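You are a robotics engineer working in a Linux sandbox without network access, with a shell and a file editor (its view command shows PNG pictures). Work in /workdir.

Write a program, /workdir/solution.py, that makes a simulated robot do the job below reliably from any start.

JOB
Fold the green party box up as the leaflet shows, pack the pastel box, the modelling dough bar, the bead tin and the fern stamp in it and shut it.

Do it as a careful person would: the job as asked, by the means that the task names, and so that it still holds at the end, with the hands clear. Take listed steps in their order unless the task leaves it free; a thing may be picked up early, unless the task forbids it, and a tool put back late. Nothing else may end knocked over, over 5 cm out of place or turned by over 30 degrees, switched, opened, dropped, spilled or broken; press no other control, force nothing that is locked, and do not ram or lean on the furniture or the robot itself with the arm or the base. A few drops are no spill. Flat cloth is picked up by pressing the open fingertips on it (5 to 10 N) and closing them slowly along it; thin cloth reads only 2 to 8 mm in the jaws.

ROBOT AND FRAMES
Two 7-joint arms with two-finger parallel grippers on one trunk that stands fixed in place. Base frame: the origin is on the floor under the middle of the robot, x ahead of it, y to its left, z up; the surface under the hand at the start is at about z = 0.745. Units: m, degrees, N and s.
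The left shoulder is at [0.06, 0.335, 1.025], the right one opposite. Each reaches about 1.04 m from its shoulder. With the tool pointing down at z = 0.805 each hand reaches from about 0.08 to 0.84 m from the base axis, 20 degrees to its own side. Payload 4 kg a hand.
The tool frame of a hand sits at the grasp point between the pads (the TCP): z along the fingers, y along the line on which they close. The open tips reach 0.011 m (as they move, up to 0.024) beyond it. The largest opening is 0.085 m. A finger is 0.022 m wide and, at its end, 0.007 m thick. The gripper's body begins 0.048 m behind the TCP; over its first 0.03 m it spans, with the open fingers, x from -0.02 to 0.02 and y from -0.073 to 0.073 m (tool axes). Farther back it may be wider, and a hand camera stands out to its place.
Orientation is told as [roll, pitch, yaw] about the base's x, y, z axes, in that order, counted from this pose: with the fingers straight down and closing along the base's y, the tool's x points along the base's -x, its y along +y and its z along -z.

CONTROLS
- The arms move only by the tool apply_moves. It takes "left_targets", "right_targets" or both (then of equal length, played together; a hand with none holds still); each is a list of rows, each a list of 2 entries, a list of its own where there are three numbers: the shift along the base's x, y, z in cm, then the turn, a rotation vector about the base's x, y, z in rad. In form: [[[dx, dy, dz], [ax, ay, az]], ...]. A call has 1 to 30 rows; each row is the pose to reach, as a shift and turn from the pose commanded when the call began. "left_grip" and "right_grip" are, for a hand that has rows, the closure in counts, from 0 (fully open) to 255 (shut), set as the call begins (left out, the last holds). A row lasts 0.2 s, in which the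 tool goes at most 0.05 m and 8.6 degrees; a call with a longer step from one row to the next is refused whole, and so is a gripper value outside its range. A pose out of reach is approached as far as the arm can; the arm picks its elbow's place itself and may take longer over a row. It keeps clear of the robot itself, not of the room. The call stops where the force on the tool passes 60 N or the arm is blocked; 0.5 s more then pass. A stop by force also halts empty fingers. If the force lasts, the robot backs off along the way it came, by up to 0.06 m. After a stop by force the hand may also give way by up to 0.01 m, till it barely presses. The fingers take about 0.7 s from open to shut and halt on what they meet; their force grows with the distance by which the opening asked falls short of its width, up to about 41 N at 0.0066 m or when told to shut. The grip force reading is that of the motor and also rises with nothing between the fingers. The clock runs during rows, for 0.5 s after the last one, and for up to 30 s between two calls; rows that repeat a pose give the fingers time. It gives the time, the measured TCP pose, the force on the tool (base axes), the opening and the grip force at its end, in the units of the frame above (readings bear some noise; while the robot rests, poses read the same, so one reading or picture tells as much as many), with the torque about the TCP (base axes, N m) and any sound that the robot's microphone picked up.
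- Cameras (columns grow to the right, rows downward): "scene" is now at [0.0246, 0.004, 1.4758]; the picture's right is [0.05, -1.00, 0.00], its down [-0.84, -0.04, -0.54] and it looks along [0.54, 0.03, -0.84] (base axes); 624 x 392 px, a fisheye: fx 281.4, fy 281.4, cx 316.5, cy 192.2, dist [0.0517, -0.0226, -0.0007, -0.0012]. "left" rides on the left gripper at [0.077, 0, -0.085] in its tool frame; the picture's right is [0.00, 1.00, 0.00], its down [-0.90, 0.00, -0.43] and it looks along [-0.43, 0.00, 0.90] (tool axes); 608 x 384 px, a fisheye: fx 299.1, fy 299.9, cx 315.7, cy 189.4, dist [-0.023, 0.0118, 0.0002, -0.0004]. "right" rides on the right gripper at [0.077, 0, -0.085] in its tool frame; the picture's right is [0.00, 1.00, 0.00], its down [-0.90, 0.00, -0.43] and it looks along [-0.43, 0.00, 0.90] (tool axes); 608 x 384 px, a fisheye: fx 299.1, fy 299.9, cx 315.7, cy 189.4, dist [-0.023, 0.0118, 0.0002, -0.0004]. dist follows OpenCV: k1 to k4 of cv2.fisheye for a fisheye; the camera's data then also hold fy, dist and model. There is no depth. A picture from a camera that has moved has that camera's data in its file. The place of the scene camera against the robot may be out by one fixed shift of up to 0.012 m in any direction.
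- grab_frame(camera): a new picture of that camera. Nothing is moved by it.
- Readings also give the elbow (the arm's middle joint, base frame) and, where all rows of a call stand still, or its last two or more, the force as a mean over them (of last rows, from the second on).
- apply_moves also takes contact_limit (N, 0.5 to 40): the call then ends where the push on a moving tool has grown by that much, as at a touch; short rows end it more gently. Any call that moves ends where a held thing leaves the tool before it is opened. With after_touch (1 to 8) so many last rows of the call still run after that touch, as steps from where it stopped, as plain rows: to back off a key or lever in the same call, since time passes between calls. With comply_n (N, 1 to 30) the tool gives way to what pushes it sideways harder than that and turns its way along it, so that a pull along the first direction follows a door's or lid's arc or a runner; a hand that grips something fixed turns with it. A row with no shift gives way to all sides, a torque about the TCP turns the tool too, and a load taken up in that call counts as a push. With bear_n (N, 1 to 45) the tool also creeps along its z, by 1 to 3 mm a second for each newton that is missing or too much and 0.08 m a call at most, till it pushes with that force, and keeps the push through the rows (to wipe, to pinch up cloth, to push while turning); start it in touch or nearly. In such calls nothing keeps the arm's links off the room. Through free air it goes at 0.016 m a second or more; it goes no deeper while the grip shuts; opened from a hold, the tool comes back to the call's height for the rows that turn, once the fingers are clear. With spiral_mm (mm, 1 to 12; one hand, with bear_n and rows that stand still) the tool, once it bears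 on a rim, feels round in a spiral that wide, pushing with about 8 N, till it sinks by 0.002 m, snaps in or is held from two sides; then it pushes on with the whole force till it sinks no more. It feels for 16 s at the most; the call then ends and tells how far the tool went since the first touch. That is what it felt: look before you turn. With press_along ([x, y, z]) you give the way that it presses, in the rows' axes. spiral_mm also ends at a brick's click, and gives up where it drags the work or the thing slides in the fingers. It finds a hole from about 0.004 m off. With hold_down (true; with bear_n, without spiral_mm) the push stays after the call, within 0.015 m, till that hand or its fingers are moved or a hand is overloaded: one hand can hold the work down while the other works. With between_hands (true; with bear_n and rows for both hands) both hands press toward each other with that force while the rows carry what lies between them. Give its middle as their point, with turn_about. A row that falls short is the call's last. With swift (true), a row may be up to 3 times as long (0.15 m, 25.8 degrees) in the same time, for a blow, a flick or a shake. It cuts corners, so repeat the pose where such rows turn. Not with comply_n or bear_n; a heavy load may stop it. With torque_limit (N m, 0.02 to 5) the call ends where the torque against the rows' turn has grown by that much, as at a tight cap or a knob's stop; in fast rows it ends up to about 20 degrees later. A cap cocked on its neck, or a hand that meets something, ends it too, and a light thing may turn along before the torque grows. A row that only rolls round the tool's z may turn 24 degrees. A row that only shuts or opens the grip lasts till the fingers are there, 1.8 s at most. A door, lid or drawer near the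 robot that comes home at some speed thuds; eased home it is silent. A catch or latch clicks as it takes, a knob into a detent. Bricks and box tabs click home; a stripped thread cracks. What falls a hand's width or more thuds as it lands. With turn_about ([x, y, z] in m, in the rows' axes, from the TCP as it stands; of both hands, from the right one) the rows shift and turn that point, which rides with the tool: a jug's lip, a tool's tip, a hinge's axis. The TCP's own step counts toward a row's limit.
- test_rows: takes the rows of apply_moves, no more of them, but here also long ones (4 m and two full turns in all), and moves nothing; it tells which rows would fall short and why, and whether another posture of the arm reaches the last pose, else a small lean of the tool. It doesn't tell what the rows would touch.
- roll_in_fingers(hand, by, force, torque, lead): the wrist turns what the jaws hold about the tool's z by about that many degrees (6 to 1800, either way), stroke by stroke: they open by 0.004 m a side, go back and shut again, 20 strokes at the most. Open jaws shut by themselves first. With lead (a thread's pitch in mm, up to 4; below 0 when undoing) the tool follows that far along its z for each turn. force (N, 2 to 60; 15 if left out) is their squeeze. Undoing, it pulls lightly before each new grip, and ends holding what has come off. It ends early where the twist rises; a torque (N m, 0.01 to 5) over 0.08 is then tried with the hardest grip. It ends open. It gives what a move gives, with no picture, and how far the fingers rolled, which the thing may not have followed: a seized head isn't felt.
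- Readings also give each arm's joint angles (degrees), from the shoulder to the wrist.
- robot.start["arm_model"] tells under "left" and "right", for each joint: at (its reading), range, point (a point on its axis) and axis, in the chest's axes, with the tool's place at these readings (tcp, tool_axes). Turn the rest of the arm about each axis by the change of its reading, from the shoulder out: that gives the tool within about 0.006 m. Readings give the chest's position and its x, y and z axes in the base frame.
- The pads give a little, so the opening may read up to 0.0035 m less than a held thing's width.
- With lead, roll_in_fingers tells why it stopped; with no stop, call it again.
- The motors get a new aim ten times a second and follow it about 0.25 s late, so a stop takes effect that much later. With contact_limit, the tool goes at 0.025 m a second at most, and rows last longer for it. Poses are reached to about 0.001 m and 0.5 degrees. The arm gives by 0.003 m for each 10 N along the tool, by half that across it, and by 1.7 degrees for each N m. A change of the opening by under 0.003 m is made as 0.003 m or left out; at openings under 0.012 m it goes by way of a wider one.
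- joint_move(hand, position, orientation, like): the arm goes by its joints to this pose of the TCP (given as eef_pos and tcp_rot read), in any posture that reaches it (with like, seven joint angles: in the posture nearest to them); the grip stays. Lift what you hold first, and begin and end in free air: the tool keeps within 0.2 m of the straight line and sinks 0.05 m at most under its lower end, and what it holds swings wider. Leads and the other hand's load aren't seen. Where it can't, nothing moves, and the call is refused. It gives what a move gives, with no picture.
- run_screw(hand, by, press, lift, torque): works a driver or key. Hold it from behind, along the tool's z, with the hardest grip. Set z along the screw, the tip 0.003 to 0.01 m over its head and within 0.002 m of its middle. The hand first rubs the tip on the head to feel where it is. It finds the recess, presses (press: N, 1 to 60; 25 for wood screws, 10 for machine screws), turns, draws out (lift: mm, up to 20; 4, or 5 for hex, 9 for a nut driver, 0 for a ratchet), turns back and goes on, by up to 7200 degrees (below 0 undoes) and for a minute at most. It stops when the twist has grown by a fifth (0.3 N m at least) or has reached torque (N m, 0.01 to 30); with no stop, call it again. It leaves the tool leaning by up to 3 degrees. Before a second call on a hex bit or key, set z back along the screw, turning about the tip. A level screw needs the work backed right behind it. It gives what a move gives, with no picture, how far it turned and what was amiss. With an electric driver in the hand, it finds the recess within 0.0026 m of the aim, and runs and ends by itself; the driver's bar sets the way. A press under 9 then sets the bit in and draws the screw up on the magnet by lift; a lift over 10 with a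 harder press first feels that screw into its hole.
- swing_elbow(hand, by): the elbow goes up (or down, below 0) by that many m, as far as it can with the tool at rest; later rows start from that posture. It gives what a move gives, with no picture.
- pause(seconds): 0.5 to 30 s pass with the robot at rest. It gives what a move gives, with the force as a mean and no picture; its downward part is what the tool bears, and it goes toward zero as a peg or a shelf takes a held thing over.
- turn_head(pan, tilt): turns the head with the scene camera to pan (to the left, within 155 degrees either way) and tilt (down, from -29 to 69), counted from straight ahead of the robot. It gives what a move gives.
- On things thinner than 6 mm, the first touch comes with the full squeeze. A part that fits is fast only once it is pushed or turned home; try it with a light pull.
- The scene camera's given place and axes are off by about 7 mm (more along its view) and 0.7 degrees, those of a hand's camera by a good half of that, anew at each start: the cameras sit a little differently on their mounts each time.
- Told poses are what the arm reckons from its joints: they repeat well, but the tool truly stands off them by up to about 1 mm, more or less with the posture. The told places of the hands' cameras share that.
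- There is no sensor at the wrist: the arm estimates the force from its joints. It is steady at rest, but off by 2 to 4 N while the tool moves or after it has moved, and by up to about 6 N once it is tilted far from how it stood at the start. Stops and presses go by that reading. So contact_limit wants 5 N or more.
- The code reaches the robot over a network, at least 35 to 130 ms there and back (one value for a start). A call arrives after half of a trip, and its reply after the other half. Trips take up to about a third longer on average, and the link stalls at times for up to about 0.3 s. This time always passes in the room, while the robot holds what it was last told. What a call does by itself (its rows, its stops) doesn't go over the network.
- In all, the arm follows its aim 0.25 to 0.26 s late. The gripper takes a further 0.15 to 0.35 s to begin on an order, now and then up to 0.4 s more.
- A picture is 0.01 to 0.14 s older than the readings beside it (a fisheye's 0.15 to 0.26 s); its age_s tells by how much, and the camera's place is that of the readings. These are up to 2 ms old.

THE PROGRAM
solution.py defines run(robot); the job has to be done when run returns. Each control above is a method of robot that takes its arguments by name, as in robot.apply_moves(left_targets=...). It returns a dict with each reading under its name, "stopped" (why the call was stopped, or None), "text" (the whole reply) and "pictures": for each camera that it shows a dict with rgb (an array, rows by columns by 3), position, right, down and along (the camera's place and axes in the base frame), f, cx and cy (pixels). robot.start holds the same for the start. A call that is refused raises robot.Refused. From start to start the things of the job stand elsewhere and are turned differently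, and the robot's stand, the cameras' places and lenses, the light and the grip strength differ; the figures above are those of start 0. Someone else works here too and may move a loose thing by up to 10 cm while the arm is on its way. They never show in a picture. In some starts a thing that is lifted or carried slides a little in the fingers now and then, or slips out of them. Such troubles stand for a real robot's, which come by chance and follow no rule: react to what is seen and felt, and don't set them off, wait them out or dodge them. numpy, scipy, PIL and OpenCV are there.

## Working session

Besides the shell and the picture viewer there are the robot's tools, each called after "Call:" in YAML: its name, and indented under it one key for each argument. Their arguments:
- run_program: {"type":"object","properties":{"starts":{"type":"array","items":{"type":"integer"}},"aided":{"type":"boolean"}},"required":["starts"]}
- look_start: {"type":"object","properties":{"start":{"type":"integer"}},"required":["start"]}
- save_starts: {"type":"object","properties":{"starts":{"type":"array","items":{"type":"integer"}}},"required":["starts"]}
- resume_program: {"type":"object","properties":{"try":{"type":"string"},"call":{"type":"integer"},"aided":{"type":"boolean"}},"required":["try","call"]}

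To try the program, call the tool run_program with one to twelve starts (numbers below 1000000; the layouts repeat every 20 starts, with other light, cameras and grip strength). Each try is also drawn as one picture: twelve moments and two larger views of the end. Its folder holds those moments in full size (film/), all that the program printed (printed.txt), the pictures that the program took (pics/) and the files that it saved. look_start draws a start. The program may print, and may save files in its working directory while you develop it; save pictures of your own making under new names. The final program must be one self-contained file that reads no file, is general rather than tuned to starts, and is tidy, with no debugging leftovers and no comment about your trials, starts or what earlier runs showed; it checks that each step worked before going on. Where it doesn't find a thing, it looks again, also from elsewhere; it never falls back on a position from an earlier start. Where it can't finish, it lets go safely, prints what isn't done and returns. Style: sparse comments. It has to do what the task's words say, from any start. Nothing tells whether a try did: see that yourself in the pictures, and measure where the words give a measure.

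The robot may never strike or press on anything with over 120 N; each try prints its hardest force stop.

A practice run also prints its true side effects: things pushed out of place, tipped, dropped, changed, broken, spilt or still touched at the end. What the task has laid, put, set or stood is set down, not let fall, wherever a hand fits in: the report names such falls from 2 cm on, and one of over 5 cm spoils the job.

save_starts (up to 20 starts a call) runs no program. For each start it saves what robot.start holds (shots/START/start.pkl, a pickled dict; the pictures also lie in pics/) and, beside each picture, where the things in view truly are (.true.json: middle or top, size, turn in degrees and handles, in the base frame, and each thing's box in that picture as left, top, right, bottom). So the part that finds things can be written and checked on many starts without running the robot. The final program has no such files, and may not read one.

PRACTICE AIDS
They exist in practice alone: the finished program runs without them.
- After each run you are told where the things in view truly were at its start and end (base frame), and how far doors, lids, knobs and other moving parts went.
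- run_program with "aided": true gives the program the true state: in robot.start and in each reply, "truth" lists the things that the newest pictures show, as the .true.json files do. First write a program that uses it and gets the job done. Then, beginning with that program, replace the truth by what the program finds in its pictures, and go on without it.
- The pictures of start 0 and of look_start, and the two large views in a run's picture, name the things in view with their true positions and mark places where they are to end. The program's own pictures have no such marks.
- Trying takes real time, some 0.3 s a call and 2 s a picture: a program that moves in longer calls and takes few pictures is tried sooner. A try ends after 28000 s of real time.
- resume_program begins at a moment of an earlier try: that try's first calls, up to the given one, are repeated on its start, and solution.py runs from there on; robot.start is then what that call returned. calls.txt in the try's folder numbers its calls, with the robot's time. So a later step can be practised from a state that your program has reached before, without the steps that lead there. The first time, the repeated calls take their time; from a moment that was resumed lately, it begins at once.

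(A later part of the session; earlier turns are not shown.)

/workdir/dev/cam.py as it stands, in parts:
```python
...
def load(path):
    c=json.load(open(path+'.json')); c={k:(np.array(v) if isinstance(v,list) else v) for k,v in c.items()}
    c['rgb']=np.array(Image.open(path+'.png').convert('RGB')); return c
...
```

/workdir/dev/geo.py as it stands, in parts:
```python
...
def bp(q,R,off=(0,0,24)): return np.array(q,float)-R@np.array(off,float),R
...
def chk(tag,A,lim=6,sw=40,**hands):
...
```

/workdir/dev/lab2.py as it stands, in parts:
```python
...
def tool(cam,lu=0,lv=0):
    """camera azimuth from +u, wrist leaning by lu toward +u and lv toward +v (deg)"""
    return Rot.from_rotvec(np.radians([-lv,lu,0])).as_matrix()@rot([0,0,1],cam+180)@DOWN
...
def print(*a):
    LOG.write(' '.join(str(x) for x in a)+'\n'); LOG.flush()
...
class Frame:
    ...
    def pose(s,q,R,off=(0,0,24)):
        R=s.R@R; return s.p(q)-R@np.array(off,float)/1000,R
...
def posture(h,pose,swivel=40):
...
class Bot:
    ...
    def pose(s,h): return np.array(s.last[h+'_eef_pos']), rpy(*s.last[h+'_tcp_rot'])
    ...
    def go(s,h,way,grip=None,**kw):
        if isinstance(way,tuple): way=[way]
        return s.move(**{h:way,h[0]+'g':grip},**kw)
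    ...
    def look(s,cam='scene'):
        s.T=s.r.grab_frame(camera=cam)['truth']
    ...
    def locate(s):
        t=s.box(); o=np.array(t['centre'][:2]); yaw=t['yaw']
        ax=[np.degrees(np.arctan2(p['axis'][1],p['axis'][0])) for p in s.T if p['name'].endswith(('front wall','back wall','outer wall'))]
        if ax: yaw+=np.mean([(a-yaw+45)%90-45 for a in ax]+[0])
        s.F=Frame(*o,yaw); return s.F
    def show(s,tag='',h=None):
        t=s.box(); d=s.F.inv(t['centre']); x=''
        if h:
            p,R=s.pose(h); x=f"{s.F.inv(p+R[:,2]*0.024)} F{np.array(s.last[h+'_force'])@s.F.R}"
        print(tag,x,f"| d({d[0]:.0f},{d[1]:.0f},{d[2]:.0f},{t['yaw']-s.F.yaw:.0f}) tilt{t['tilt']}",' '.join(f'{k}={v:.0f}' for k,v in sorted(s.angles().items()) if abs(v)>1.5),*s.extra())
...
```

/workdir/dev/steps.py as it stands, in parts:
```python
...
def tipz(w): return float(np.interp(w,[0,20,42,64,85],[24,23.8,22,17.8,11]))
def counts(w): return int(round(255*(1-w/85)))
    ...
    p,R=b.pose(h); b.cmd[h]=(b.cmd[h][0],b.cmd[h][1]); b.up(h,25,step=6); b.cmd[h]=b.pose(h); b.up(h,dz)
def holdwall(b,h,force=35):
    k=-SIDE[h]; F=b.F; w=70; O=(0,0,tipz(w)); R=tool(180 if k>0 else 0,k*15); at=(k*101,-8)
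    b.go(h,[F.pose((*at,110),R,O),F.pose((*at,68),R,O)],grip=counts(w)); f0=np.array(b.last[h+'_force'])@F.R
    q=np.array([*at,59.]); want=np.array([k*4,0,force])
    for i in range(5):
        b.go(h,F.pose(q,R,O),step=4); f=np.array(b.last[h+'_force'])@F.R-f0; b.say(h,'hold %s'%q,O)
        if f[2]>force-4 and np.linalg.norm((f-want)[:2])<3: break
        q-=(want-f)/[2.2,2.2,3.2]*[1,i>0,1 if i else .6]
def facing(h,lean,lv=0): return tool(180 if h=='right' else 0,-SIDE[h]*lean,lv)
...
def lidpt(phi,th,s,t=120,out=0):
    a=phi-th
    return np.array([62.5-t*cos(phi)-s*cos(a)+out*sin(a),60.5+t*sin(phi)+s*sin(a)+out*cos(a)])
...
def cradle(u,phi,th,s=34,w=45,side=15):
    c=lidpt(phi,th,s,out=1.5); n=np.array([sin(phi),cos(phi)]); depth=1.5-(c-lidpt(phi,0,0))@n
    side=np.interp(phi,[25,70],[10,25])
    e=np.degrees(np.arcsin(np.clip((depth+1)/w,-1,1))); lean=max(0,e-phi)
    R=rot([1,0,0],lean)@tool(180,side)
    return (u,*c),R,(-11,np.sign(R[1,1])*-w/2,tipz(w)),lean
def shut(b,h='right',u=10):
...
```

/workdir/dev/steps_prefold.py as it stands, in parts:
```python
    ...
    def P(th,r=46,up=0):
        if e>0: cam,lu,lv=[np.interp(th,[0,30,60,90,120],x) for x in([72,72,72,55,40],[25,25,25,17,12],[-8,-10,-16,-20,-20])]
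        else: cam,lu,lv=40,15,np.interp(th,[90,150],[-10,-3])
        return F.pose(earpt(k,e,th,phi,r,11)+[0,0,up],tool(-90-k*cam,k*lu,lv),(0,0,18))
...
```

```bash
cd /workdir; ./LL
```

```text
/workdir/runs/044_start19/
start  | d(0,0,1,-0)  F=89
  !!15.7mm 1.3deg l [-38.9   1.5  14.6] F [-1.1 -0.5 -0.5] w 0.0 q -35 58 -69 128 86 46 83 sw 54
pinch l [-34.9 -62.1  35.7] F [-4.1 -4.7 27.7] w 2.8 q -38 42 -52 132 38 18 44 sw 33
30 [120.9  85.1 103.4] F[-1.   4.3  0.6] | d(-4,-0,3,-0) tilt1 B=91 F=91 rw=12
60 [111.2  66.5 103.7] F[ 2.   3.3 -1.6] | d(-4,-0,4,-0) tilt2 F=91 rw=37
90 [ 91.1  56.8 111.5] F[ 3.   2.4 -2.3] | d(-4,-0,4,-0) tilt2 F=91 rw=78
120 [ 70.5  57.7 116.2] F[3.9 0.6 0.2] | d(-4,-0,3,-0) tilt1 F=91 rw=118
in [ 53.   60.9 119.8] F[ 0.8 -0.3 -1.1] | d(-4,-0,2,-0)  F=90 rw=135
30 [ 52.8  61.1 119.7] F[-0.5  0.1 -0.4] | d(-4,-0,1,-0)  F=90 L=-5 rw=147
shut [ 53.   61.4 120.1] F[0.9 0.8 0.8] | d(-4,-0,2,-0)  F=90 rw=172
 r [ 53.   61.4 120.1] F [0.9 0.8 0.8] w 7.6 q 10 53 -22 88 -59 43 122 sw 18
open [ 52.1  60.7 119.3] F[-0.1  1.7  1. ] | d(-4,-0,2,-0)  F=90 L=-2 rw=131
free [159.8  49.6 149.6] F[-0.9  1.9 -0.1] | d(-4,-0,2,-0)  B=89 F=90 rw=98
pinch r [ 33.7 -61.7  36.2] F [ 2.8 -1.6 13.8] w 2.8 q 47 44 1 96 -36 31 81 sw 0
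30 [-121.3   85.4  104.1] F[-1.1  2.   1. ] | d(-1,-1,3,1) tilt1 F=91 lw=13 rw=98
60 [-111.7   66.4  105.6] F[-2.8  2.1 -3.7] | d(-1,-1,4,1) tilt2 F=91 lw=39 rw=98
90 [-92.   56.9 111.2] F[-6.  -1.3 -1.2] | d(0,0,4,-0) tilt2 F=91 lw=83
120 [-71.3  57.6 116. ] F[-2.4 -1.8  1.2] | d(0,1,2,-0) tilt1 F=91 lw=121
in [-52.9  61.4 119.7] F[-4.2 -3.1  1.7] | d(0,1,2,-0)  F=90 lw=138
30 [-53.   60.9 120.1] F[-3.6 -3.6  1.3] | d(0,1,1,-0)  F=90 L=-5 lw=148
shut [-53.5  61.3 120.5] F[-4.2 -3.   1.2] | d(0,1,2,-0)  F=90 lw=172
 l [-53.5  61.3 120.5] F [-4.2 -3.   1.2] w 8.4 q -66 76 -77 104 23 47 78 sw 72
30 [ -9.   56.6 223.5] F[-0.4  5.6 -0.3] | d(2,-0,2,-0)  B=89 L=2 T=18 lw=172 rw=98
60 [ -8.4  36.6 213.3] F[0.1 8.  2.6] | d(2,-0,2,-0)  B=90 L=2 T=45 lw=172 rw=98
90 [ -9.6  23.4 193.5] F[-0.1  3.1  4.9] | d(2,1,2,1)  B=90 L=2 T=82 lw=172 rw=98
110 [-10.3  21.8 180.6] F[0.2 0.4 3.8] | d(2,2,2,1) tilt1 B=90 L=2 T=100 lw=172 rw=98
 r [-10.3  21.8 180.6] F [0.2 0.4 3.8] w 0.0 q 39 41 1 77 -41 50 83 sw 0
free [-10.3  41.6 247.9] F[-1.4  1.  -0.1] | d(2,4,2,2)  B=90 T=50 lw=172 rw=98
open [-53.3  61.3 120.1] F[-0.8 -0.7  0.9] | d(13,11,1,-1)  B=90 T=50 lw=111 rw=98
free [-160.1   49.9  150.6] F[ 1.9 -0.1  2.6] | d(12,13,1,-2)  T=50 lw=103 rw=98
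  | d(0,0,1,-0)  F=90 T=50 lw=103 rw=98
hold [-101.   -8.   59.] l [-101.1   -7.6   61.1] F [-2.1 -0.   9.2] w 70.4 q -45 47 -60 117 40 39 48 sw 41
hold [-100.8   -8.    54. ] l [-100.4   -7.7   60.5] F [-2.5 -1.3 18.9] w 71.5 q -45 47 -60 117 40 39 49 sw 41
hold [-100.9   -8.2   48.6] l [-100.2   -7.4   59.6] F [-2.6 -2.3 30.8] w 73.2 q -45 47 -60 117 40 39 49 sw 41
hold [-100.9   -8.9   47. ] l [-100.1   -7.5   59.4] F [-3.  -2.6 33.8] w 73.6 q -45 47 -60 117 40 39 49 sw 41
(70, 66.2) [ -1.9  15.1 187.5] F[-4.2 11.1  7.9] | d(0,0,1,-0)  F=90 L=7 T=57 lw=103 rw=98
(50, 65) [ -2.3  -6.5 179.3] F[-0.2 17.  34.1] | d(0,0,1,-0)  F=90 L=23 T=40 lbe=91 lw=103 rw=98
  (left the tool)
(36, 90) [ -0.2 -25.1 124.9] F[ 1.6  8.9 19.4] | d(2,7,1,-5)  F=90 L=47 T=-36 lw=103 rw=98
(29, 112) [ -2.2 -29.4  92.6] F[ 1.6 -3.6  2.9] | d(-1,18,1,-3)  F=90 L=66 T=-52 lw=103 rw=98
(24, 113) [ -1.  -31.7  83.7] F[ 2.9 -3.6  3.4] | d(-2,18,1,-3)  F=90 L=70 T=-50 lw=103 rw=98
(20, 112) [ -1.3 -33.7  77.7] F[ 1.1 -2.8  2.5] | d(-2,19,1,-3)  F=90 L=73 T=-47 lw=103 rw=98
 r [ -1.3 -33.7  77.7] F [ 1.1 -2.8  2.5] w 45.6 q 86 45 34 98 -11 18 42 sw -23
r 79.90442758092662 lean 30.226666074569458
open [ -2.4 -38.4  67.8] F[-1.1 -0.2  0.3] | d(-2,19,1,-3)  F=90 L=73 T=-13 lw=103 rw=98
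14 [ -2.  -48.3  69.1] F[1.1 0.9 1. ] | d(-1,18,1,-3)  F=90 L=77 T=-13 lw=103 rw=98
8 [ -2.2 -49.2  62.5] F[0.1 2.1 3.1] | d(-1,18,1,-3)  F=90 L=81 T=-13 lw=103 rw=98
3 [ -2.  -50.7  53.4] F[-0.9  1.6  2.7] | d(-1,18,1,-3)  F=90 L=86 T=-18 lw=103
0 [ -1.9 -50.8  50.1] F[0.  0.5 4.1] | d(-1,18,1,-3)  F=90 L=88 T=-20 lw=103
-2 [ -2.5 -50.8  50.6] F[ 1.7 -1.6 10.3] | d(-1,18,1,-3)  F=90 L=89 T=-22 lw=103
-4 [ -2.7 -50.4  49.5] F[ 2.2 -1.8 12.2] | d(-1,18,1,-3)  F=90 L=89 T=-19 lw=103
  (left the tool)
up [ -1.7 -47.1  71.4] F[-0.4 -0.2 -0.9] | d(-1,19,2,-3)  F=90 L=76 T=-13 lw=103 rw=98
free  | d(-1,18,2,-3)  B=91 F=90 L=54 T=-13 lw=103
```

```bash
cd /workdir; tail -32 runs/044_start19/calls.txt | tr '\n' ';'; ls runs/044_start19/film
```

```text
259 494.8 s apply_moves;260 496.8 s apply_moves;261 499.5 s apply_moves;262 501.3 s apply_moves;263 501.5 s grab_frame;264 503.2 s apply_moves;265 504.4 s apply_moves;266 505.5 s apply_moves;267 506.5 s apply_moves;268 507.4 s apply_moves;269 507.5 s grab_frame;270 507.7 s grab_frame;271 509.1 s apply_moves;272 511.7 s apply_moves;273 513.8 s apply_moves;274 515.8 s apply_moves;275 517.3 s apply_moves;276 518.8 s apply_moves;277 519.8 s apply_moves;278 521.0 s apply_moves;279 522.6 s apply_moves;280 523.6 s apply_moves;281 524.9 s apply_moves;282 525.9 s apply_moves;283 526.9 s apply_moves;284 528.9 s apply_moves;285 529.7 s apply_moves;286 531.4 s apply_moves;287 532.6 s apply_moves;288 534.6 s apply_moves;289 540.3 s pause;290 540.5 s grab_frame;00_412s.png
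01_436s.png
02_436s.png
03_460s.png
04_461s.png
05_469s.png
06_501s.png
07_508s.png
08_508s.png
09_535s.png
10_540s.png
11_541s.png
```

View /workdir/runs/044_start19/film.png

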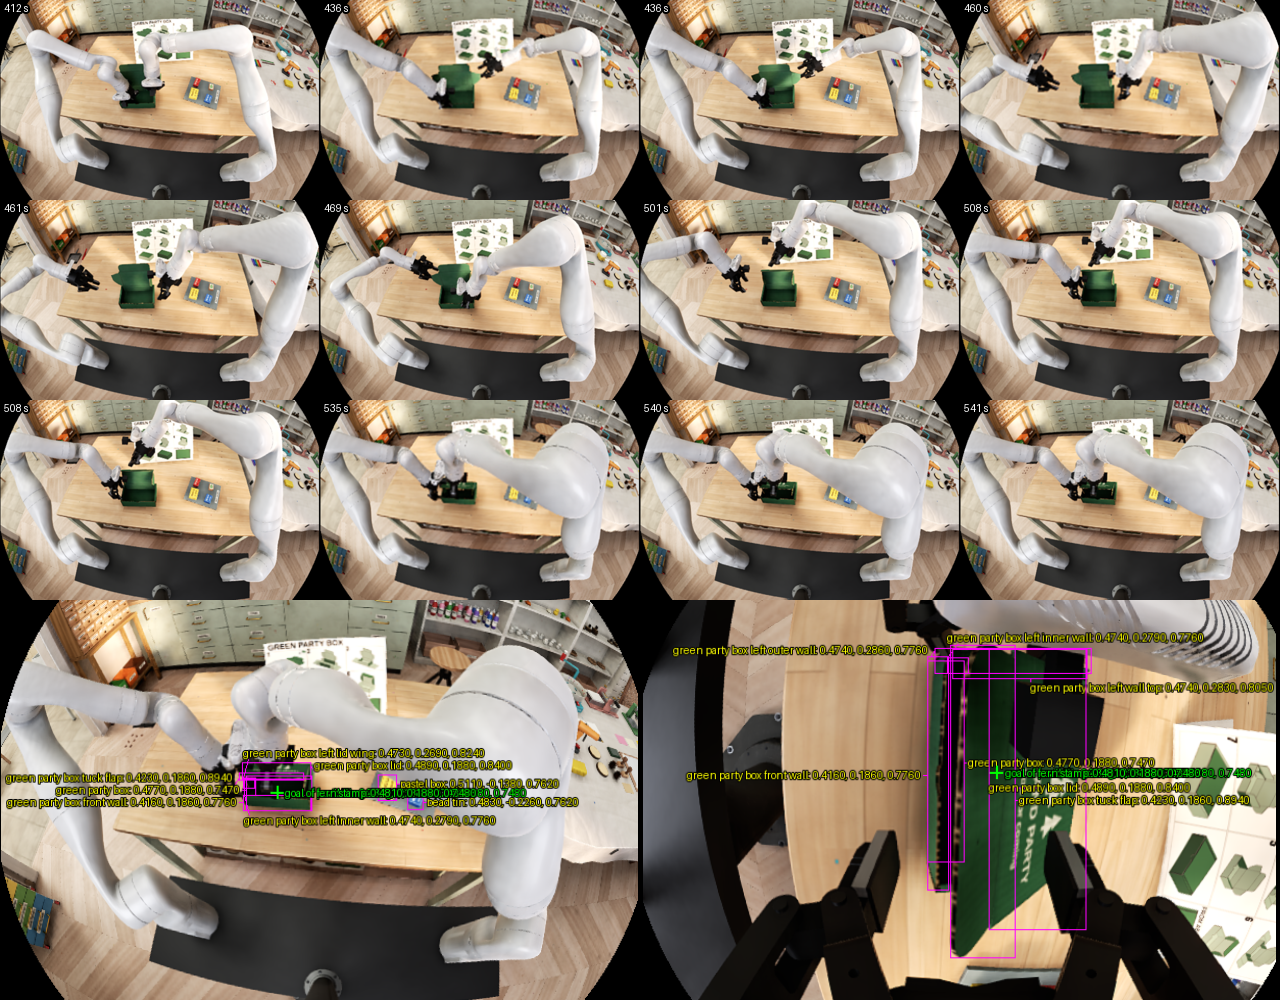

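```bash
cd /workdir; cat dev/lab2.py dev/steps.py > solution.py; cat >> solution.py <<'E'
def run(robot):
    b=Bot(robot); h='right'; b.look(); F=b.locate(); b.show('start',h)
    b.go(h,F.pose((-10,40,260),facing(h,30)),grip=counts(70))
    R=facing(h,30); P=lambda ph,r=100:F.pose((-10,*lidpt(ph,0,0,r,1.5)),R,(0,np.sign(R[1,1])*35,tipz(70)))
    b.go(h,[F.pose((-10,45,230),R),P(94)],step=20); b.show('at',h)
    for ph in (88,85,82,78,74,70,65,60,50,40,30):
        b.go(h,P(ph),step=4); b.show(ph,h)
        if ph in (78,60): b.look('left'); b.look()
        if np.linalg.norm(b.last['right_force'])>20: break
E
```

```text
(no output)
```

Call:
resume_program:
  try: "044_start19"
  call: 270
  aided: true

```text
start 19: the program ran to its end; ended at 521 s after 15 calls; force stops 0; side effects: party box lid is still touched; party box flap is still touched; party box left side is still touched; party box left roll is still touched; picture: runs/045_start19/film.png
truly, at the start (base frame, m): green party box middle [0.453, 0.192, 0.746], turned -84.0 degrees; pastel box middle [0.511, -0.138, 0.762], turned -13.0 degrees; green party box inside top [0.457, 0.193, 0.748], turned -84.0 degrees; modelling dough bar middle [0.599, -0.16, 0.763], turned -20.0 degrees; bead tin middle [0.483, -0.226, 0.762], turned -21.0 degrees; fern stamp middle [0.572, -0.252, 0.763], turned -10.0 degrees; green party box right back ear middle [0.555, 0.08, 0.746], turned to 0.0 degrees (shut 90.0, open 0.0); green party box back wall middle [0.543, 0.202, 0.746], turned to -0.0 degrees (shut 90.0, open 0.0); green party box right outer wall middle [0.467, 0.065, 0.746], turned to 0.0 degrees (shut 90.0, open 0.0); green party box right wall top middle [0.471, 0.032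, 0.746], turned to 0.0 degrees (shut 90.0, open 0.0); green party box right lid wing middle [0.645, 0.104, 0.746], turned to 0.0 degrees (shut 90.0, open 0.0); green party box lid middle [0.632, 0.212, 0.746], turned to -0.0 degrees (shut 90.0, open 0.0); green party box right inner wall middle [0.474, 0.0, 0.746], turned to 0.0 degrees (shut 90.0, open 0.0); green party box right front ear middle [0.377, 0.061, 0.746], turned to -0.0 degrees (shut 90.0, open 0.0); green party box front wall middle [0.363, 0.182, 0.746], turned to 0.0 degrees (shut 90.0, open 0.0); green party box left back ear middle [0.528, 0.324, 0.746], turned to 0.0 degrees (shut 90.0, open 0.0)
truly, at the end (base frame, m): green party box middle [0.456, 0.183, 0.746], turned -87.0 degrees; pastel box middle [0.511, -0.138, 0.762], turned -13.0 degrees; green party box inside top [0.46, 0.183, 0.748], turned -87.0 degrees; modelling dough bar middle [0.599, -0.16, 0.763], turned -20.0 degrees; bead tin middle [0.483, -0.226, 0.762], turned -21.0 degrees; fern stamp middle [0.572, -0.252, 0.763], turned -10.0 degrees; green party box left wall top middle [0.451, 0.277, 0.805], turned to 94.4 degrees (shut 90.0, open 0.0); green party box tuck flap middle [0.46, 0.183, 0.936], turned to 36.1 degrees (shut 90.0, open 0.0); green party box left outer wall middle [0.451, 0.281, 0.776], turned to 90.2 degrees (shut 90.0, open 0.0); green party box left inner wall middle [0.451, 0.274, 0.776], turned to 84.9 degrees (shut 90.0, open 0.0); green party box left lid wing middle [0.474, 0.266, 0.858], turned to 102.6 degrees (shut 90.0, open 0.0); green party box lid middle [0.498, 0.185, 0.863], turned to 15.6 degrees (shut 90.0, open 0.0); green party box right lid wing middle [0.481, 0.1, 0.858], turned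 to 98.1 degrees (shut 90.0, open 0.0); green party box front wall middle [0.394, 0.18, 0.776], turned to 89.7 degrees (shut 90.0, open 0.0); green party box back wall middle [0.517, 0.186, 0.776], turned to 91.3 degrees (shut 90.0, open 0.0); green party box right wall top middle [0.46, 0.088, 0.805], turned to 90.8 degrees (shut 90.0, open 0.0)
truly, parts that move: green party box right back ear turns from 90 (shut) to 0 (open) degrees: 0 at the start, 0 to 0 on the way, 0 at the end; green party box back wall turns from 90 (shut) to 0 (open) degrees: -0 at the start, -0 to 91.3 on the way, 91.3 at the end; green party box right outer wall turns from 90 (shut) to 0 (open) degrees: 0 at the start, 0 to 89.5 on the way, 89.5 at the end; green party box right wall top turns from 90 (shut) to 0 (open) degrees: 0 at the start, 0 to 91 on the way, 90.8 at the end; green party box right lid wing turns from 90 (shut) to 0 (open) degrees: 0 at the start, 0 to 172 on the way, 98.1 at the end; green party box lid turns from 90 (shut) to 0 (open) degrees: -0 at the start, -4.8 to 15.6 on the way, 15.6 at the end; green party box right inner wall turns from 90 (shut) to 0 (open) degrees: 0 at the start, 0 to 88.5 on the way, 88.5 at the end; green party box right front ear turns from 90 (shut) to 0 (open) degrees: -0 at the start, -0 to 89.6 on the way, 89.5 at the end
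```

```bash
cd /workdir; ./LL; ls runs/045_start19/pics
```

```text
/workdir/runs/045_start19/
start [-22.7  27.4 248.2] F[-1.3  0.9  0.1] | d(0,0,1,-0)  B=90 F=90 T=50 lw=103 taken
at [-14.3  35.8 153.5] F[-1.4 -0.6  1.7] | d(0,0,1,-0)  F=90 T=58 lw=103 rw=98
88 [-13.9  25.5 153.6] F[-0.6  2.   0.9] | d(0,0,1,-0)  F=90 L=2 T=55 lw=103 rw=98
85 [-13.9  21.1 154. ] F[-0.1  1.9  1.8] | d(0,0,2,-0)  F=90 L=3 T=53 lw=103 rw=98
82 [-14.2  15.4 152.8] F[-0.5  3.5 -0.2] | d(0,0,2,-0)  F=90 L=6 T=50 lw=103 rw=98
78 [-13.7  10.7 153.5] F[-1.8  6.3  1.4] | d(0,0,1,-0)  F=90 L=8 T=46 lw=103 rw=98
74 [-13.2   7.3 152.7] F[-2.3  9.1  2. ] | d(1,-1,1,-1)  F=90 L=10 T=44 lw=103 rw=98
70 [-12.5   2.6 152.7] F[-0.9 11.8  4.2] | d(1,-2,1,-1)  F=90 L=11 T=41 lw=103 rw=98
65 [-11.8  -2.  151.6] F[-2.5 16.   5.3] | d(2,-3,1,-2)  F=90 L=14 T=38 lw=103 rw=98
60 [-12.1  -6.  150.7] F[-2.7 19.1  8.3] | d(2,-3,1,-2)  F=90 L=16 T=36 lw=103 rw=98
318_scene.json
318_scene.png
319_scene.json
319_scene.png
326_left.json
326_left.png
327_scene.json
327_scene.png
332_left.json
332_left.png
333_scene.json
333_scene.png
```

```bash
cd /workdir
sed -i 's/R=tool(180 if k>0 else 0,k\*15); at=(k\*101,-8)/R=tool(0 if k>0 else 180,k*28); at=(k*100,-8)/' dev/steps.py
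cat > /tmp/c1.py <<'E'
exec(open('/workdir/dev/geo.py').read())
exec(open('/workdir/dev/steps.py').read())
exec(open('/workdir/dev/iksim.py').read())
FR=[Frame(.45,.19,-87)]
TR=dict(F=89,B=89,lfe=90,lbe=90,rfe=90,rbe=90,lo=90,lt=90,li=90,ro=90,rt=90,ri=90,lw=98,rw=98)
hp=(bp((-100,-8,61),tool(180,-28,0),(0,0,tipz(70))),74)
for phi,th in((91,50),(80,60),(70,66),(60,66),(50,66),(42,75),(36,90),(32,102),(29,112),(24,113),(20,112)):
    q,R,off,lean=cradle(10,phi,th,side=0)
    chk(f'{phi} {th} lean {lean:.0f}',dict(TR,L=91-phi,T=th),lim=9,right=(bp(q,R,off),45),left=hp)
print(posture('left',FR[0].pose((-100,-8,61),tool(180,-28)),40)[0])
E
python3 /tmp/c1.py | sed 's/l\(o\|t\|i\|be\|fe\)\/[a-z+-]*1:-\?[0-9] //g' | cut -c1-250
```

```text
91 50 lean 0 | r: T/pad-1:-1 T/fing-1:-1 | l: | hands 98
80 60 lean 0 | r: T/pad-1:-1 T/fing-1:2 | l: lw/pad+1:6 | hands 90
70 66 lean 0 | r: T/pad-1:-0 T/fing-1:6 | l: lw/pad+1:5 | hands 87
60 66 lean 0 | r: L/pad+1:7 T/pad-1:0 T/fing-1:7 | l: lw/pad+1:5 | hands 86
50 66 lean 0 | r: L/pad+1:3 T/pad-1:0 T/fing-1:8 | l: lw/pad+1:4 lw/fing+1:9 | hands 87
42 75 lean 9 | r: L/pad+1:1 T/pad-1:0 T/fing-1:9 | l: lw/pad+1:4 lw/fing+1:8 | hands 71
36 90 lean 18 | r: L/pad+1:1 T/pad-1:0 | l: L/pad+1:8 lw/pad+1:4 lw/fing+1:8 | hands 67
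32 102 lean 21 | r: L/pad+1:1 T/pad-1:0 | l: L/pad+1:7 lw/pad+1:3 lw/fing+1:8 | hands 61
29 112 lean 21 | r: L/pad+1:1 T/pad-1:0 T/fing-1:9 | l: L/pad+1:6 lw/pad+1:3 lw/fing+1:8 lw/pad-1:9 | hands 54
24 113 lean 26 | r: L/pad+1:1 T/pad-1:0 T/fing-1:9 | l: L/pad+1:5 lw/pad+1:3 lw/fing+1:8 lw/pad-1:8 | hands 56
20 112 lean 30 | r: F/pad-1:7 F/fing-1:7 L/pad+1:1 T/pad-1:0 T/fing-1:9 | l: L/pad+1:4 T/pad-1:9 lw/pad+1:2 lw/fing+1:8 lw/pad-1:7 | hands 64
[-54.733678871983805, 47.94225859609252, -58.164476952924474, 117.47979456280828, 19.278292133281468, 35.944678188984085, -102.20514281854643]
```

```bash
cd /workdir; cat dev/lab2.py dev/steps.py > solution.py; cat >> solution.py <<'E'
def run(robot):
    b=Bot(robot); b.look(); F=b.locate(); b.show()
    b.go('left',[F.pose((-190,-10,150),tool(c,-20)) for c in (0,90,180)]); b.go('left',F.pose((-150,-10,130),tool(180,-28)))
    holdwall(b,'left'); b.look(); F=b.locate(); shut(b)
E
```

```text
(no output)
```

Call:
resume_program:
  try: "044_start19"
  call: 263
  aided: true

```text
start 19: the program crashed; ended at 516 s after 12 calls; force stops 0; side effects: party box left side is still touched; party box left roll is still touched; picture: runs/046_start19/film.png
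truly, at the start (base frame, m): green party box middle [0.453, 0.192, 0.746], turned -84.0 degrees; pastel box middle [0.511, -0.138, 0.762], turned -13.0 degrees; green party box inside top [0.457, 0.193, 0.748], turned -84.0 degrees; modelling dough bar middle [0.599, -0.16, 0.763], turned -20.0 degrees; bead tin middle [0.483, -0.226, 0.762], turned -21.0 degrees; fern stamp middle [0.572, -0.252, 0.763], turned -10.0 degrees; green party box right back ear middle [0.555, 0.08, 0.746], turned to 0.0 degrees (shut 90.0, open 0.0); green party box back wall middle [0.543, 0.202, 0.746], turned to -0.0 degrees (shut 90.0, open 0.0); green party box right outer wall middle [0.467, 0.065, 0.746], turned to 0.0 degrees (shut 90.0, open 0.0); green party box right wall top middle [0.471, 0.032, 0.746], turned to 0.0 degrees (shut 90.0, open 0.0); green party box right lid wing middle [0.645, 0.104, 0.746], turned to 0.0 degrees (shut 90.0, open 0.0); green party box lid middle [0.632, 0.212, 0.746], turned to -0.0 degrees (shut 90.0, open 0.0); green party box right inner wall middle [0.474, 0.0, 0.746], turned to 0.0 degrees (shut 90.0, open 0.0); green party box right front ear middle [0.377, 0.061, 0.746], turned to -0.0 degrees (shut 90.0, open 0.0); green party box front wall middle [0.363, 0.182, 0.746], turned to 0.0 degrees (shut 90.0, open 0.0); green party box left back ear middle [0.528, 0.324, 0.746], turned to 0.0 degrees (shut 90.0, open 0.0)
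truly, at the end (base frame, m): green party box middle [0.459, 0.185, 0.746], turned -85.0 degrees; pastel box middle [0.511, -0.138, 0.762], turned -13.0 degrees; green party box inside top [0.463, 0.185, 0.748], turned -85.0 degrees; modelling dough bar middle [0.599, -0.16, 0.763], turned -20.0 degrees; bead tin middle [0.483, -0.226, 0.762], turned -21.0 degrees; fern stamp middle [0.572, -0.252, 0.763], turned -10.0 degrees; green party box left wall top middle [0.451, 0.279, 0.805], turned to 94.2 degrees (shut 90.0, open 0.0); green party box left outer wall middle [0.451, 0.283, 0.776], turned to 90.4 degrees (shut 90.0, open 0.0); green party box left inner wall middle [0.451, 0.276, 0.776], turned to 85.1 degrees (shut 90.0, open 0.0); green party box left front ear middle [0.417, 0.276, 0.775], turned to 90.0 degrees (shut 90.0, open 0.0); green party box tuck flap middle [0.501, 0.189, 0.942], turned to 50.2 degrees (shut 90.0, open 0.0); green party box left lid wing middle [0.492, 0.27, 0.867], turned to 102.6 degrees (shut 90.0, open 0.0); green party box front wall middle [0.398, 0.179, 0.776], turned to 89.6 degrees (shut 90.0, open 0.0); green party box back wall middle [0.521, 0.19, 0.776], turned to 89.7 degrees (shut 90.0, open 0.0); green party box lid middle [0.521, 0.19, 0.865], turned to 0.2 degrees (shut 90.0, open 0.0); green party box right lid wing middle [0.507, 0.105, 0.867], turned to 98.2 degrees (shut 90.0, open 0.0)
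truly, parts that move: green party box right back ear turns from 90 (shut) to 0 (open) degrees: 0 at the start, 0 to 0 on the way, 0 at the end; green party box back wall turns from 90 (shut) to 0 (open) degrees: -0 at the start, -0 to 91.3 on the way, 89.7 at the end; green party box right outer wall turns from 90 (shut) to 0 (open) degrees: 0 at the start, 0 to 89.5 on the way, 89.5 at the end; green party box right wall top turns from 90 (shut) to 0 (open) degrees: 0 at the start, 0 to 91 on the way, 90.8 at the end; green party box right lid wing turns from 90 (shut) to 0 (open) degrees: 0 at the start, 0 to 172 on the way, 98.2 at the end; green party box lid turns from 90 (shut) to 0 (open) degrees: -0 at the start, -4.8 to 1.9 on the way, 0.2 at the end; green party box right inner wall turns from 90 (shut) to 0 (open) degrees: 0 at the start, 0 to 88.5 on the way, 88.5 at the end; green party box right front ear turns from 90 (shut) to 0 (open) degrees: -0 at the start, -0 to 89.6 on the way, 89.5 at the end
Traceback (most recent call last):
  File "solution.py", line 325, in run
    holdwall(b,'left'); b.look(); F=b.locate(); shut(b)
                                                ~~~~^^^
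  File "solution.py", line 313, in shut
    b.look(); t0=b.A.get('T',45); ph=180-b.A['B']-b.A['L']
                                         ~~~^^^^^
KeyError: 'B'
```

```bash
cd /workdir; ./LL
```

```text
/workdir/runs/046_start19/
  | d(0,0,1,-0)  F=90 T=50 lw=103 rw=98 taken
hold [-100.   -8.   59.] l [-100.    -7.7   60.4] F [-1.  -1.7  7.7] w 70.4 q -37 39 -30 117 -18 33 -66 sw 19
hold [-99.4  -8.   53.5] l [-99.6  -7.6  60. ] F [-2.2 -2.7 18.3] w 72.0 q -37 39 -30 117 -18 33 -66 sw 19
hold [-99.4  -9.3  47.6] l [-99.7  -8.   58.9] F [-3.2 -3.1 29.7] w 73.2 q -38 39 -30 117 -18 33 -66 sw 20
hold [-99.9 -10.8  45.3] l [-100.9   -8.5   57.4] F [-3.9 -1.9 32.2] w 74.1 q -38 40 -30 118 -19 31 -65 sw 20
hold [-100.7  -11.7   43.8] l [-101.7   -8.4   56.4] F [-4.5 -1.5 32.4] w 74.8 q -39 40 -31 118 -19 31 -64 sw 20
```

```bash
cd /workdir; sed -i "s/ph=180-b.A\['B'\]-b.A\['L'\]/ph=90/; s/def holdwall(b,h,force=35)/def holdwall(b,h,force=27)/; s/want=np.array(\[k\*4,0,force\])/want=np.array([k*6,0,force])/; s/at=(k\*100,-8)/at=(k*99,-8)/" dev/steps.py; cat dev/lab2.py dev/steps.py > solution.py; cat >> solution.py <<'E'
def run(robot):
    b=Bot(robot); b.look(); F=b.locate(); b.show()
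    b.go('left',[F.pose((-190,-10,150),tool(c,-20)) for c in (0,90,180)]); b.go('left',F.pose((-150,-10,130),tool(180,-28)))
    holdwall(b,'left'); b.look(); F=b.locate(); shut(b)
E
```

```text
(no output)
```

Call:
resume_program:
  try: "044_start19"
  call: 263
  aided: true

```text
start 19: the program ran to its end; ended at 543 s after 29 calls; force stops 0; side effects: party box left side is still touched; party box left roll is still touched; picture: runs/047_start19/film.png
truly, at the start (base frame, m): green party box middle [0.453, 0.192, 0.746], turned -84.0 degrees; pastel box middle [0.511, -0.138, 0.762], turned -13.0 degrees; green party box inside top [0.457, 0.193, 0.748], turned -84.0 degrees; modelling dough bar middle [0.599, -0.16, 0.763], turned -20.0 degrees; bead tin middle [0.483, -0.226, 0.762], turned -21.0 degrees; fern stamp middle [0.572, -0.252, 0.763], turned -10.0 degrees; green party box right back ear middle [0.555, 0.08, 0.746], turned to 0.0 degrees (shut 90.0, open 0.0); green party box back wall middle [0.543, 0.202, 0.746], turned to -0.0 degrees (shut 90.0, open 0.0); green party box right outer wall middle [0.467, 0.065, 0.746], turned to 0.0 degrees (shut 90.0, open 0.0); green party box right wall top middle [0.471, 0.032, 0.746], turned to 0.0 degrees (shut 90.0, open 0.0); green party box right lid wing middle [0.645, 0.104, 0.746], turned to 0.0 degrees (shut 90.0, open 0.0); green party box lid middle [0.632, 0.212, 0.746], turned to -0.0 degrees (shut 90.0, open 0.0); green party box right inner wall middle [0.474, 0.0, 0.746], turned to 0.0 degrees (shut 90.0, open 0.0); green party box right front ear middle [0.377, 0.061, 0.746], turned to -0.0 degrees (shut 90.0, open 0.0); green party box front wall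 middle [0.363, 0.182, 0.746], turned to 0.0 degrees (shut 90.0, open 0.0); green party box left back ear middle [0.528, 0.324, 0.746], turned to 0.0 degrees (shut 90.0, open 0.0)
truly, at the end (base frame, m): green party box middle [0.46, 0.185, 0.746], turned -85.0 degrees; pastel box middle [0.511, -0.138, 0.762], turned -13.0 degrees; green party box inside top [0.464, 0.185, 0.748], turned -85.0 degrees; modelling dough bar middle [0.599, -0.16, 0.763], turned -20.0 degrees; bead tin middle [0.483, -0.226, 0.762], turned -21.0 degrees; green party box left wall top middle [0.451, 0.279, 0.805], turned to 94.1 degrees (shut 90.0, open 0.0); green party box left outer wall middle [0.451, 0.282, 0.776], turned to 90.4 degrees (shut 90.0, open 0.0); green party box left lid wing middle [0.452, 0.267, 0.782], turned to 102.6 degrees (shut 90.0, open 0.0); green party box left inner wall middle [0.451, 0.275, 0.776], turned to 85.2 degrees (shut 90.0, open 0.0); green party box lid middle [0.46, 0.185, 0.803], turned to 91.0 degrees (shut 90.0, open 0.0); green party box tuck flap middle [0.401, 0.179, 0.775], turned to 88.5 degrees (shut 90.0, open 0.0); green party box front wall middle [0.398, 0.179, 0.776], turned to 89.2 degrees (shut 90.0, open 0.0); green party box back wall middle [0.52, 0.19, 0.776], turned to 91.1 degrees (shut 90.0, open 0.0); green party box right wall top middle [0.468, 0.09, 0.805], turned to 90.6 degrees (shut 90.0, open 0.0); green party box right lid wing middle [0.467, 0.101, 0.782], turned to 98.1 degrees (shut 90.0, open 0.0); green party box right front ear middle [0.434, 0.087, 0.775], turned to 89.5 degrees (shut 90.0, open 0.0)
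truly, parts that move: green party box right back ear turns from 90 (shut) to 0 (open) degrees: 0 at the start, 0 to 0 on the way, 0 at the end; green party box back wall turns from 90 (shut) to 0 (open) degrees: -0 at the start, -0 to 91.3 on the way, 91.1 at the end; green party box right outer wall turns from 90 (shut) to 0 (open) degrees: 0 at the start, 0 to 0 on the way, 0 at the end; green party box right wall top turns from 90 (shut) to 0 (open) degrees: 0 at the start, 0 to 90.8 on the way, 90.6 at the end; green party box right lid wing turns from 90 (shut) to 0 (open) degrees: 0 at the start, 0 to 98.2 on the way, 98.1 at the end; green party box lid turns from 90 (shut) to 0 (open) degrees: -0 at the start, -0 to 91 on the way, 91 at the end; green party box right inner wall turns from 90 (shut) to 0 (open) degrees: 0 at the start, 0 to 88.7 on the way, 88.7 at the end; green party box right front ear turns from 90 (shut) to 0 (open) degrees: -0 at the start, -0 to 89.5 on the way, 89.5 at the end
```

```bash
cd /workdir; ./LL
```

```text
/workdir/runs/047_start19/
  | d(0,0,1,-0)  B=90 F=90 T=50 lw=103 rw=98 taken
hold [-99.  -8.  59.] l [-99.   -7.6  60.7] F [-2.5 -1.3  7.9] w 70.4 q -37 39 -29 117 -19 33 -66 sw 19
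hold [-98.1  -8.   55. ] l [-98.5  -7.6  60.4] F [-4.  -2.8 15.7] w 71.5 q -37 39 -29 117 -19 33 -66 sw 19
hold [-97.9  -9.1  50.8] l [-98.1  -7.7  60.1] F [-3.2 -3.5 24.6] w 72.8 q -37 39 -29 118 -20 33 -65 sw 19
hold [-97.4 -10.6  49.4] l [-98.   -8.4  60. ] F [-4.3 -2.9 28.9] w 73.2 q -37 39 -30 118 -20 32 -65 sw 19
(70, 66.2) [ -0.9   9.5 181.1] F[-0.1  2.9  2.2] | d(0,0,1,-0)  B=91 F=90 L=19 T=63 lw=103 rw=98
(50, 65) [ -1.2 -26.8 147.1] F[-0.1  1.3  2.8] | d(0,0,1,-0)  B=91 F=90 L=37 T=68 lw=103 rw=98
(36, 90) [ -1.2 -36.  113.3] F[-0.5 -1.3  2.5] | d(0,0,1,-0)  B=91 F=90 L=51 T=88 lw=103 rw=98
(29, 112) [ -1.3 -29.2  95.4] F[-0.5 -4.1  3.7] | d(0,0,1,-0)  F=90 L=59 T=106 lw=103 rw=98
(24, 113) [ -1.1 -30.1  86.5] F[-0.7 -1.5  1.9] | d(0,0,1,-0)  F=90 L=64 T=108 lw=103 rw=98
(20, 112) [ -1.  -31.8  79.5] F[ 0.4 -1.   1.9] | d(0,1,1,-0)  F=90 L=68 T=108 lw=103 rw=98
 r [ -1.  -31.8  79.5] F [ 0.4 -1.   1.9] w 45.2 q 86 45 34 97 -9 18 40 sw -23
r 79.90442758092662 lean 30.226666074569458
open [ -1.6 -36.9  71.2] F[-0.6  3.6  1.9] | d(0,1,1,-0)  F=89 L=68 T=102 lw=103 rw=98
14 [ -1.9 -48.   72.1] F[-0.6  1.   2.7] | d(0,1,1,-0)  F=89 L=73 T=101 lw=103 rw=98
8 [ -2.  -49.6  64. ] F[-0.9  0.6  2.5] | d(0,1,1,-0)  F=89 L=78 T=98 lw=103 rw=98
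3 [ -2.2 -50.9  56.4] F[-1.8  0.3  2.8] | d(0,1,1,-0)  F=89 L=84 T=95 lw=103 rw=98
0 [ -2.  -51.   52.3] F[-1.2  0.1  2.8] | d(0,1,1,-0)  F=89 L=87 T=93 lw=103 rw=98
-2 [ -1.8 -50.5  48.5] F[-0.3 -0.8  2.1] | d(0,1,1,-0)  F=89 L=90 T=90 lw=103 rw=98
-4 [ -1.9 -50.5  46.5] F[-1.2 -0.4  2.2] | d(0,1,1,-0)  F=89 L=91 T=88 lw=103 rw=98
up [ -2.3 -47.4  73. ] F[-0.7 -0.  -1.6] | d(0,1,1,-0)  F=89 L=91 T=88 lw=103 rw=98
free  | d(0,1,1,-0)  B=91 F=89 L=91 T=88 lw=103 rw=98
```

```bash
cd /workdir
cat dev/layouts.py; python3 - <<'E'
import json
L=json.load(open('dev/layouts.json'))
for k,v in (L.items() if isinstance(L,dict) else enumerate(L)): print(k,json.dumps(v)[:420])
E
cat dev/ortho.py dev/cam.py dev/tops.py
```

```text
import json,pickle,numpy as np,glob
out={}
for s in range(20):
    T={}
    for f in glob.glob(f'shots/{s}/pics/*.true.json'):
        t=json.load(open(f))
        for x in (t if isinstance(t,list) else t['things']): T[x['name']]=x
    b=T['green party box']; d=T.get('party favours board')
    out[s]={k:(v['centre'][:2],v['yaw']) for k,v in T.items() if 'yaw' in v and 'centre' in v}
    print(s,b['centre'][:2],b['yaw'],d and (d['centre'][:2],d['yaw']),[k for k in T if not k.startswith('green') and k not in('pastel box','modelling dough bar','bead tin','fern stamp','party favours board')])
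json.dump(out,open('dev/layouts.json','w'))
0 {"green party box": [[0.465, 0.229], -112.0], "pastel box": [[0.576, -0.27], 160.0], "modelling dough bar": [[0.492, -0.237], 153.0], "bead tin": [[0.615, -0.185], 152.0], "fern stamp": [[0.529, -0.149], 163.0], "party favours board": [[0.559, -0.203], 157.0]}
1 {"green party box": [[0.525, 0.122], -31.0], "pastel box": [[0.519, -0.328], -174.0], "modelling dough bar": [[0.43, -0.336], 179.0], "bead tin": [[0.517, -0.235], 178.0], "fern stamp": [[0.424, -0.24], -171.0], "party favours board": [[0.474, -0.275], -177.0]}
2 {"green party box": [[0.482, 0.126], -30.0], "pastel box": [[0.468, -0.28], 52.0], "modelling dough bar": [[0.525, -0.21], 45.0], "bead tin": [[0.536, -0.343], 44.0], "fern stamp": [[0.598, -0.273], 55.0], "party favours board": [[0.537, -0.284], 49.0]}
3 {"green party box": [[0.486, 0.32], -170.0], "pastel box": [[0.494, -0.185], 115.0], "modelling dough bar": [[0.458, -0.102], 108.0], "bead tin": [[0.582, -0.153], 107.0], "fern stamp": [[0.547, -0.067], 118.0], "party favours board": [[0.53, -0.125], 112.0]}
4 {"green party box": [[0.412, 0.331], -67.0], "pastel box": [[0.579, -0.038], -141.0], "modelling dough bar": [[0.508, -0.093], -148.0], "bead tin": [[0.527, 0.039], -149.0], "fern stamp": [[0.452, -0.015], -138.0], "party favours board": [[0.513, -0.018], -144.0]}
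5 {"green party box": [[0.573, 0.339], -87.0], "pastel box": [[0.65, -0.081], -51.0], "modelling dough bar": [[0.705, -0.153], -58.0], "bead tin": [[0.573, -0.133], -59.0], "fern stamp": [[0.627, -0.209], -48.0]}
6 {"green party box": [[0.497, 0.204], -79.0], "pastel box": [[0.651, -0.175], -146.0], "modelling dough bar": [[0.576, -0.223], -153.0], "bead tin": [[0.607, -0.093], -154.0], "fern stamp": [[0.527, -0.141], -143.0], "party favours board": [[0.587, -0.149], -149.0]}
7 {"green party box": [[0.538, 0.245], -124.0], "pastel box": [[0.554, -0.205], -86.0], "modelling dough bar": [[0.558, -0.295], -93.0], "bead tin": [[0.461, -0.203], -94.0], "fern stamp": [[0.462, -0.296], -83.0], "party favours board": [[0.499, -0.248], -89.0]}
8 {"green party box": [[0.525, 0.24], -97.0], "pastel box": [[0.553, -0.14], 81.0], "modelling dough bar": [[0.568, -0.051], 74.0], "bead tin": [[0.643, -0.162], 73.0], "fern stamp": [[0.662, -0.071], 84.0], "party favours board": [[0.615, -0.11], 78.0]}
9 {"green party box": [[0.412, 0.221], -91.0], "pastel box": [[0.488, -0.163], -135.0], "modelling dough bar": [[0.423, -0.225], -142.0], "bead tin": [[0.428, -0.091], -143.0], "fern stamp": [[0.359, -0.153], -132.0], "party favours board": [[0.42, -0.15], -138.0]}
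10 {"green party box": [[0.398, 0.319], -59.0], "pastel box": [[0.54, -0.073], -80.0], "modelling dough bar": [[0.554, -0.162], -87.0], "bead tin": [[0.447, -0.082], -88.0], "fern stamp": [[0.458, -0.174], -77.0], "party favours board": [[0.49, -0.122], -83.0]}
11 {"green party box": [[0.397, 0.294], -100.0], "pastel box": [[0.444, -0.101], -26.0], "modelling dough bar": [[0.524, -0.142], -33.0], "bead tin": [[0.396, -0.182], -34.0], "fern stamp": [[0.478, -0.226], -23.0]}
12 {"green party box": [[0.413, 0.293], 1.0], "pastel box": [[0.531, -0.136], -169.0], "modelling dough bar": [[0.442, -0.153], -176.0], "bead tin": [[0.52, -0.044], -177.0], "fern stamp": [[0.428, -0.058], -166.0], "party favours board": [[0.481, -0.088], -172.0], "party box leaflet": [[0.827, 0.334], -86.0]}
13 {"green party box": [[0.448, 0.198], -56.0], "pastel box": [[0.336, -0.249], 100.0], "modelling dough bar": [[0.322, -0.16], 93.0], "bead tin": [[0.429, -0.24], 92.0], "fern stamp": [[0.417, -0.147], 103.0], "party favours board": [[0.385, -0.2], 97.0]}
14 {"green party box": [[0.389, 0.16], -105.0], "pastel box": [[0.598, -0.128], -114.0], "modelling dough bar": [[0.56, -0.21], -121.0], "bead tin": [[0.516, -0.084], -122.0], "fern stamp": [[0.475, -0.167], -111.0], "party favours board": [[0.53, -0.141], -117.0]}
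15 {"green party box": [[0.41, 0.113], -151.0], "pastel box": [[0.534, -0.346], -161.0], "modelling dough bar": [[0.449, -0.374], -168.0], "bead tin": [[0.512, -0.256], -169.0], "fern stamp": [[0.422, -0.282], -158.0], "party favours board": [[0.479, -0.305], -164.0]}
16 {"green party box": [[0.521, 0.26], -128.0], "pastel box": [[0.542, -0.228], -172.0], "modelling dough bar": [[0.452, -0.24], -179.0], "bead tin": [[0.536, -0.136], -180.0], "fern stamp": [[0.444, -0.144], -169.0], "party favours board": [[0.495, -0.177], -175.0]}
17 {"green party box": [[0.392, 0.129], -85.0], "pastel box": [[0.507, -0.208], -103.0], "modelling dough bar": [[0.485, -0.296], -110.0], "bead tin": [[0.418, -0.18], -111.0], "fern stamp": [[0.392, -0.269], -100.0], "party favours board": [[0.442, -0.234], -106.0]}
18 {"green party box": [[0.466, 0.207], -107.0], "pastel box": [[0.543, -0.355], 162.0], "modelling dough bar": [[0.458, -0.326], 155.0], "bead tin": [[0.579, -0.27], 154.0], "fern stamp": [[0.492, -0.236], 165.0], "party favours board": [[0.523, -0.289], 159.0]}
19 {"green party box": [[0.453, 0.192], -84.0], "pastel box": [[0.511, -0.138], -13.0], "modelling dough bar": [[0.599, -0.16], -20.0], "bead tin": [[0.483, -0.226], -21.0], "fern stamp": [[0.572, -0.252], -10.0]}
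import sys; sys.path.insert(0,'dev')
from cam import *
c=load('runs/002_start0/pics/007_left')
yaw=np.radians(-112.0); U=np.array([np.cos(yaw),np.sin(yaw),0]); V=np.array([-np.sin(yaw),np.cos(yaw),0])
O=np.array([0.465,0.229,0.7475])
s=3000
u,v=np.meshgrid(np.arange(-0.25,0.25,1/s),np.arange(0.31,-0.14,-1/s))
def orth(c):
    px=project(c,O+u[...,None]*U+v[...,None]*V).astype(np.float32)
    return cv2.remap(c['rgb'],px[...,0],px[...,1],cv2.INTER_CUBIC)
im=orth(c)
for k in range(-24,25,2):
    x=int((k/100+0.25)*s); cv2.line(im,(x,0),(x,12),(255,0,0),1); cv2.putText(im,str(k),(x-10,28),0,0.45,(255,0,0),1)
    for j in range(-12,31,2):
        y=int((0.31-j/100)*s); cv2.circle(im,(x,y),1,(255,0,0),-1)
for j in range(-12,31,2):
    y=int((0.31-j/100)*s); cv2.putText(im,str(j),(2,y+4),0,0.45,(255,0,0),1)
Image.fromarray(im).save('pics/b.png')
import re,ast
seen=set()
for l in open('runs/002_start0/printed.txt'):
    if l.startswith("{'name") and 'pivot' in l:
        t=ast.literal_eval(l)
        if t['name'] in seen: continue
        seen.add(t['name'])
        f=lambda p:np.round([(np.array(p)-O)@U*1000,(np.array(p)-O)@V*1000],1)
        print(t['name'][16:],'c',f(t['centre']),'piv',f(t['pivot']),[f(h) for h in t.get('handles',[])])
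Image.open('runs/002_start0/pics/004_left.png').rotate(180).crop((130,40,520,384)).resize((1560,1376),Image.LANCZOS).save('pics/a.png')
import numpy as np, json, cv2
from PIL import Image
def load(path):
    c=json.load(open(path+'.json')); c={k:(np.array(v) if isinstance(v,list) else v) for k,v in c.items()}
    c['rgb']=np.array(Image.open(path+'.png').convert('RGB')); return c
def project(c,P):
    d=np.asarray(P,float)-c['position']
    x=d@c['right']; y=d@c['down']; z=d@c['along']
    r=np.hypot(x,y)+1e-12; t=np.arctan2(r,z); k=c['dist']; t2=t*t
    td=t*(1+t2*(k[0]+t2*(k[1]+t2*(k[2]+t2*k[3]))))
    return np.stack([c['cx']+c['f']*td*x/r, c['cy']+c['fy']*td*y/r],-1)
import sys,pickle; sys.path.insert(0,'dev')
from cam import *
s=230
y,x=np.meshgrid(np.arange(0.95,-0.75,-1/s),np.arange(1.15,-0.02,-1/s))
ims=[]
for n in range(20):
    c=pickle.load(open(f'shots/{n}/start.pkl','rb'))['pictures']['scene']
    px=project(c,np.stack([x,y,0*x+0.746],-1)).astype(np.float32)
    im=cv2.remap(c['rgb'],px[...,0],px[...,1],cv2.INTER_LINEAR)
    P=lambda X,Y:(int((0.95-Y)*s),int((1.15-X)*s))
    for X in np.arange(0.1,1.1,0.1):
        for Y in np.arange(-0.7,0.95,0.1): cv2.circle(im,P(X,Y),1 if abs(Y)>0.01 else 2,(255,0,0),-1)
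    for Y in(0.335,-0.335): cv2.circle(im,P(0.06,Y),4,(0,0,255),-1); cv2.circle(im,P(0.06,Y),int(0.73*s),(0,0,255),1)
    cv2.putText(im,str(n),(4,20),0,0.7,(255,255,0),2)
    ims.append(im)
Image.fromarray(np.vstack([np.hstack(ims[i:i+4]) for i in range(0,20,4)])).save('pics/a.png')
```

```bash
cd /workdir; python3 dev/tops.py
```

```text
(no output)
```

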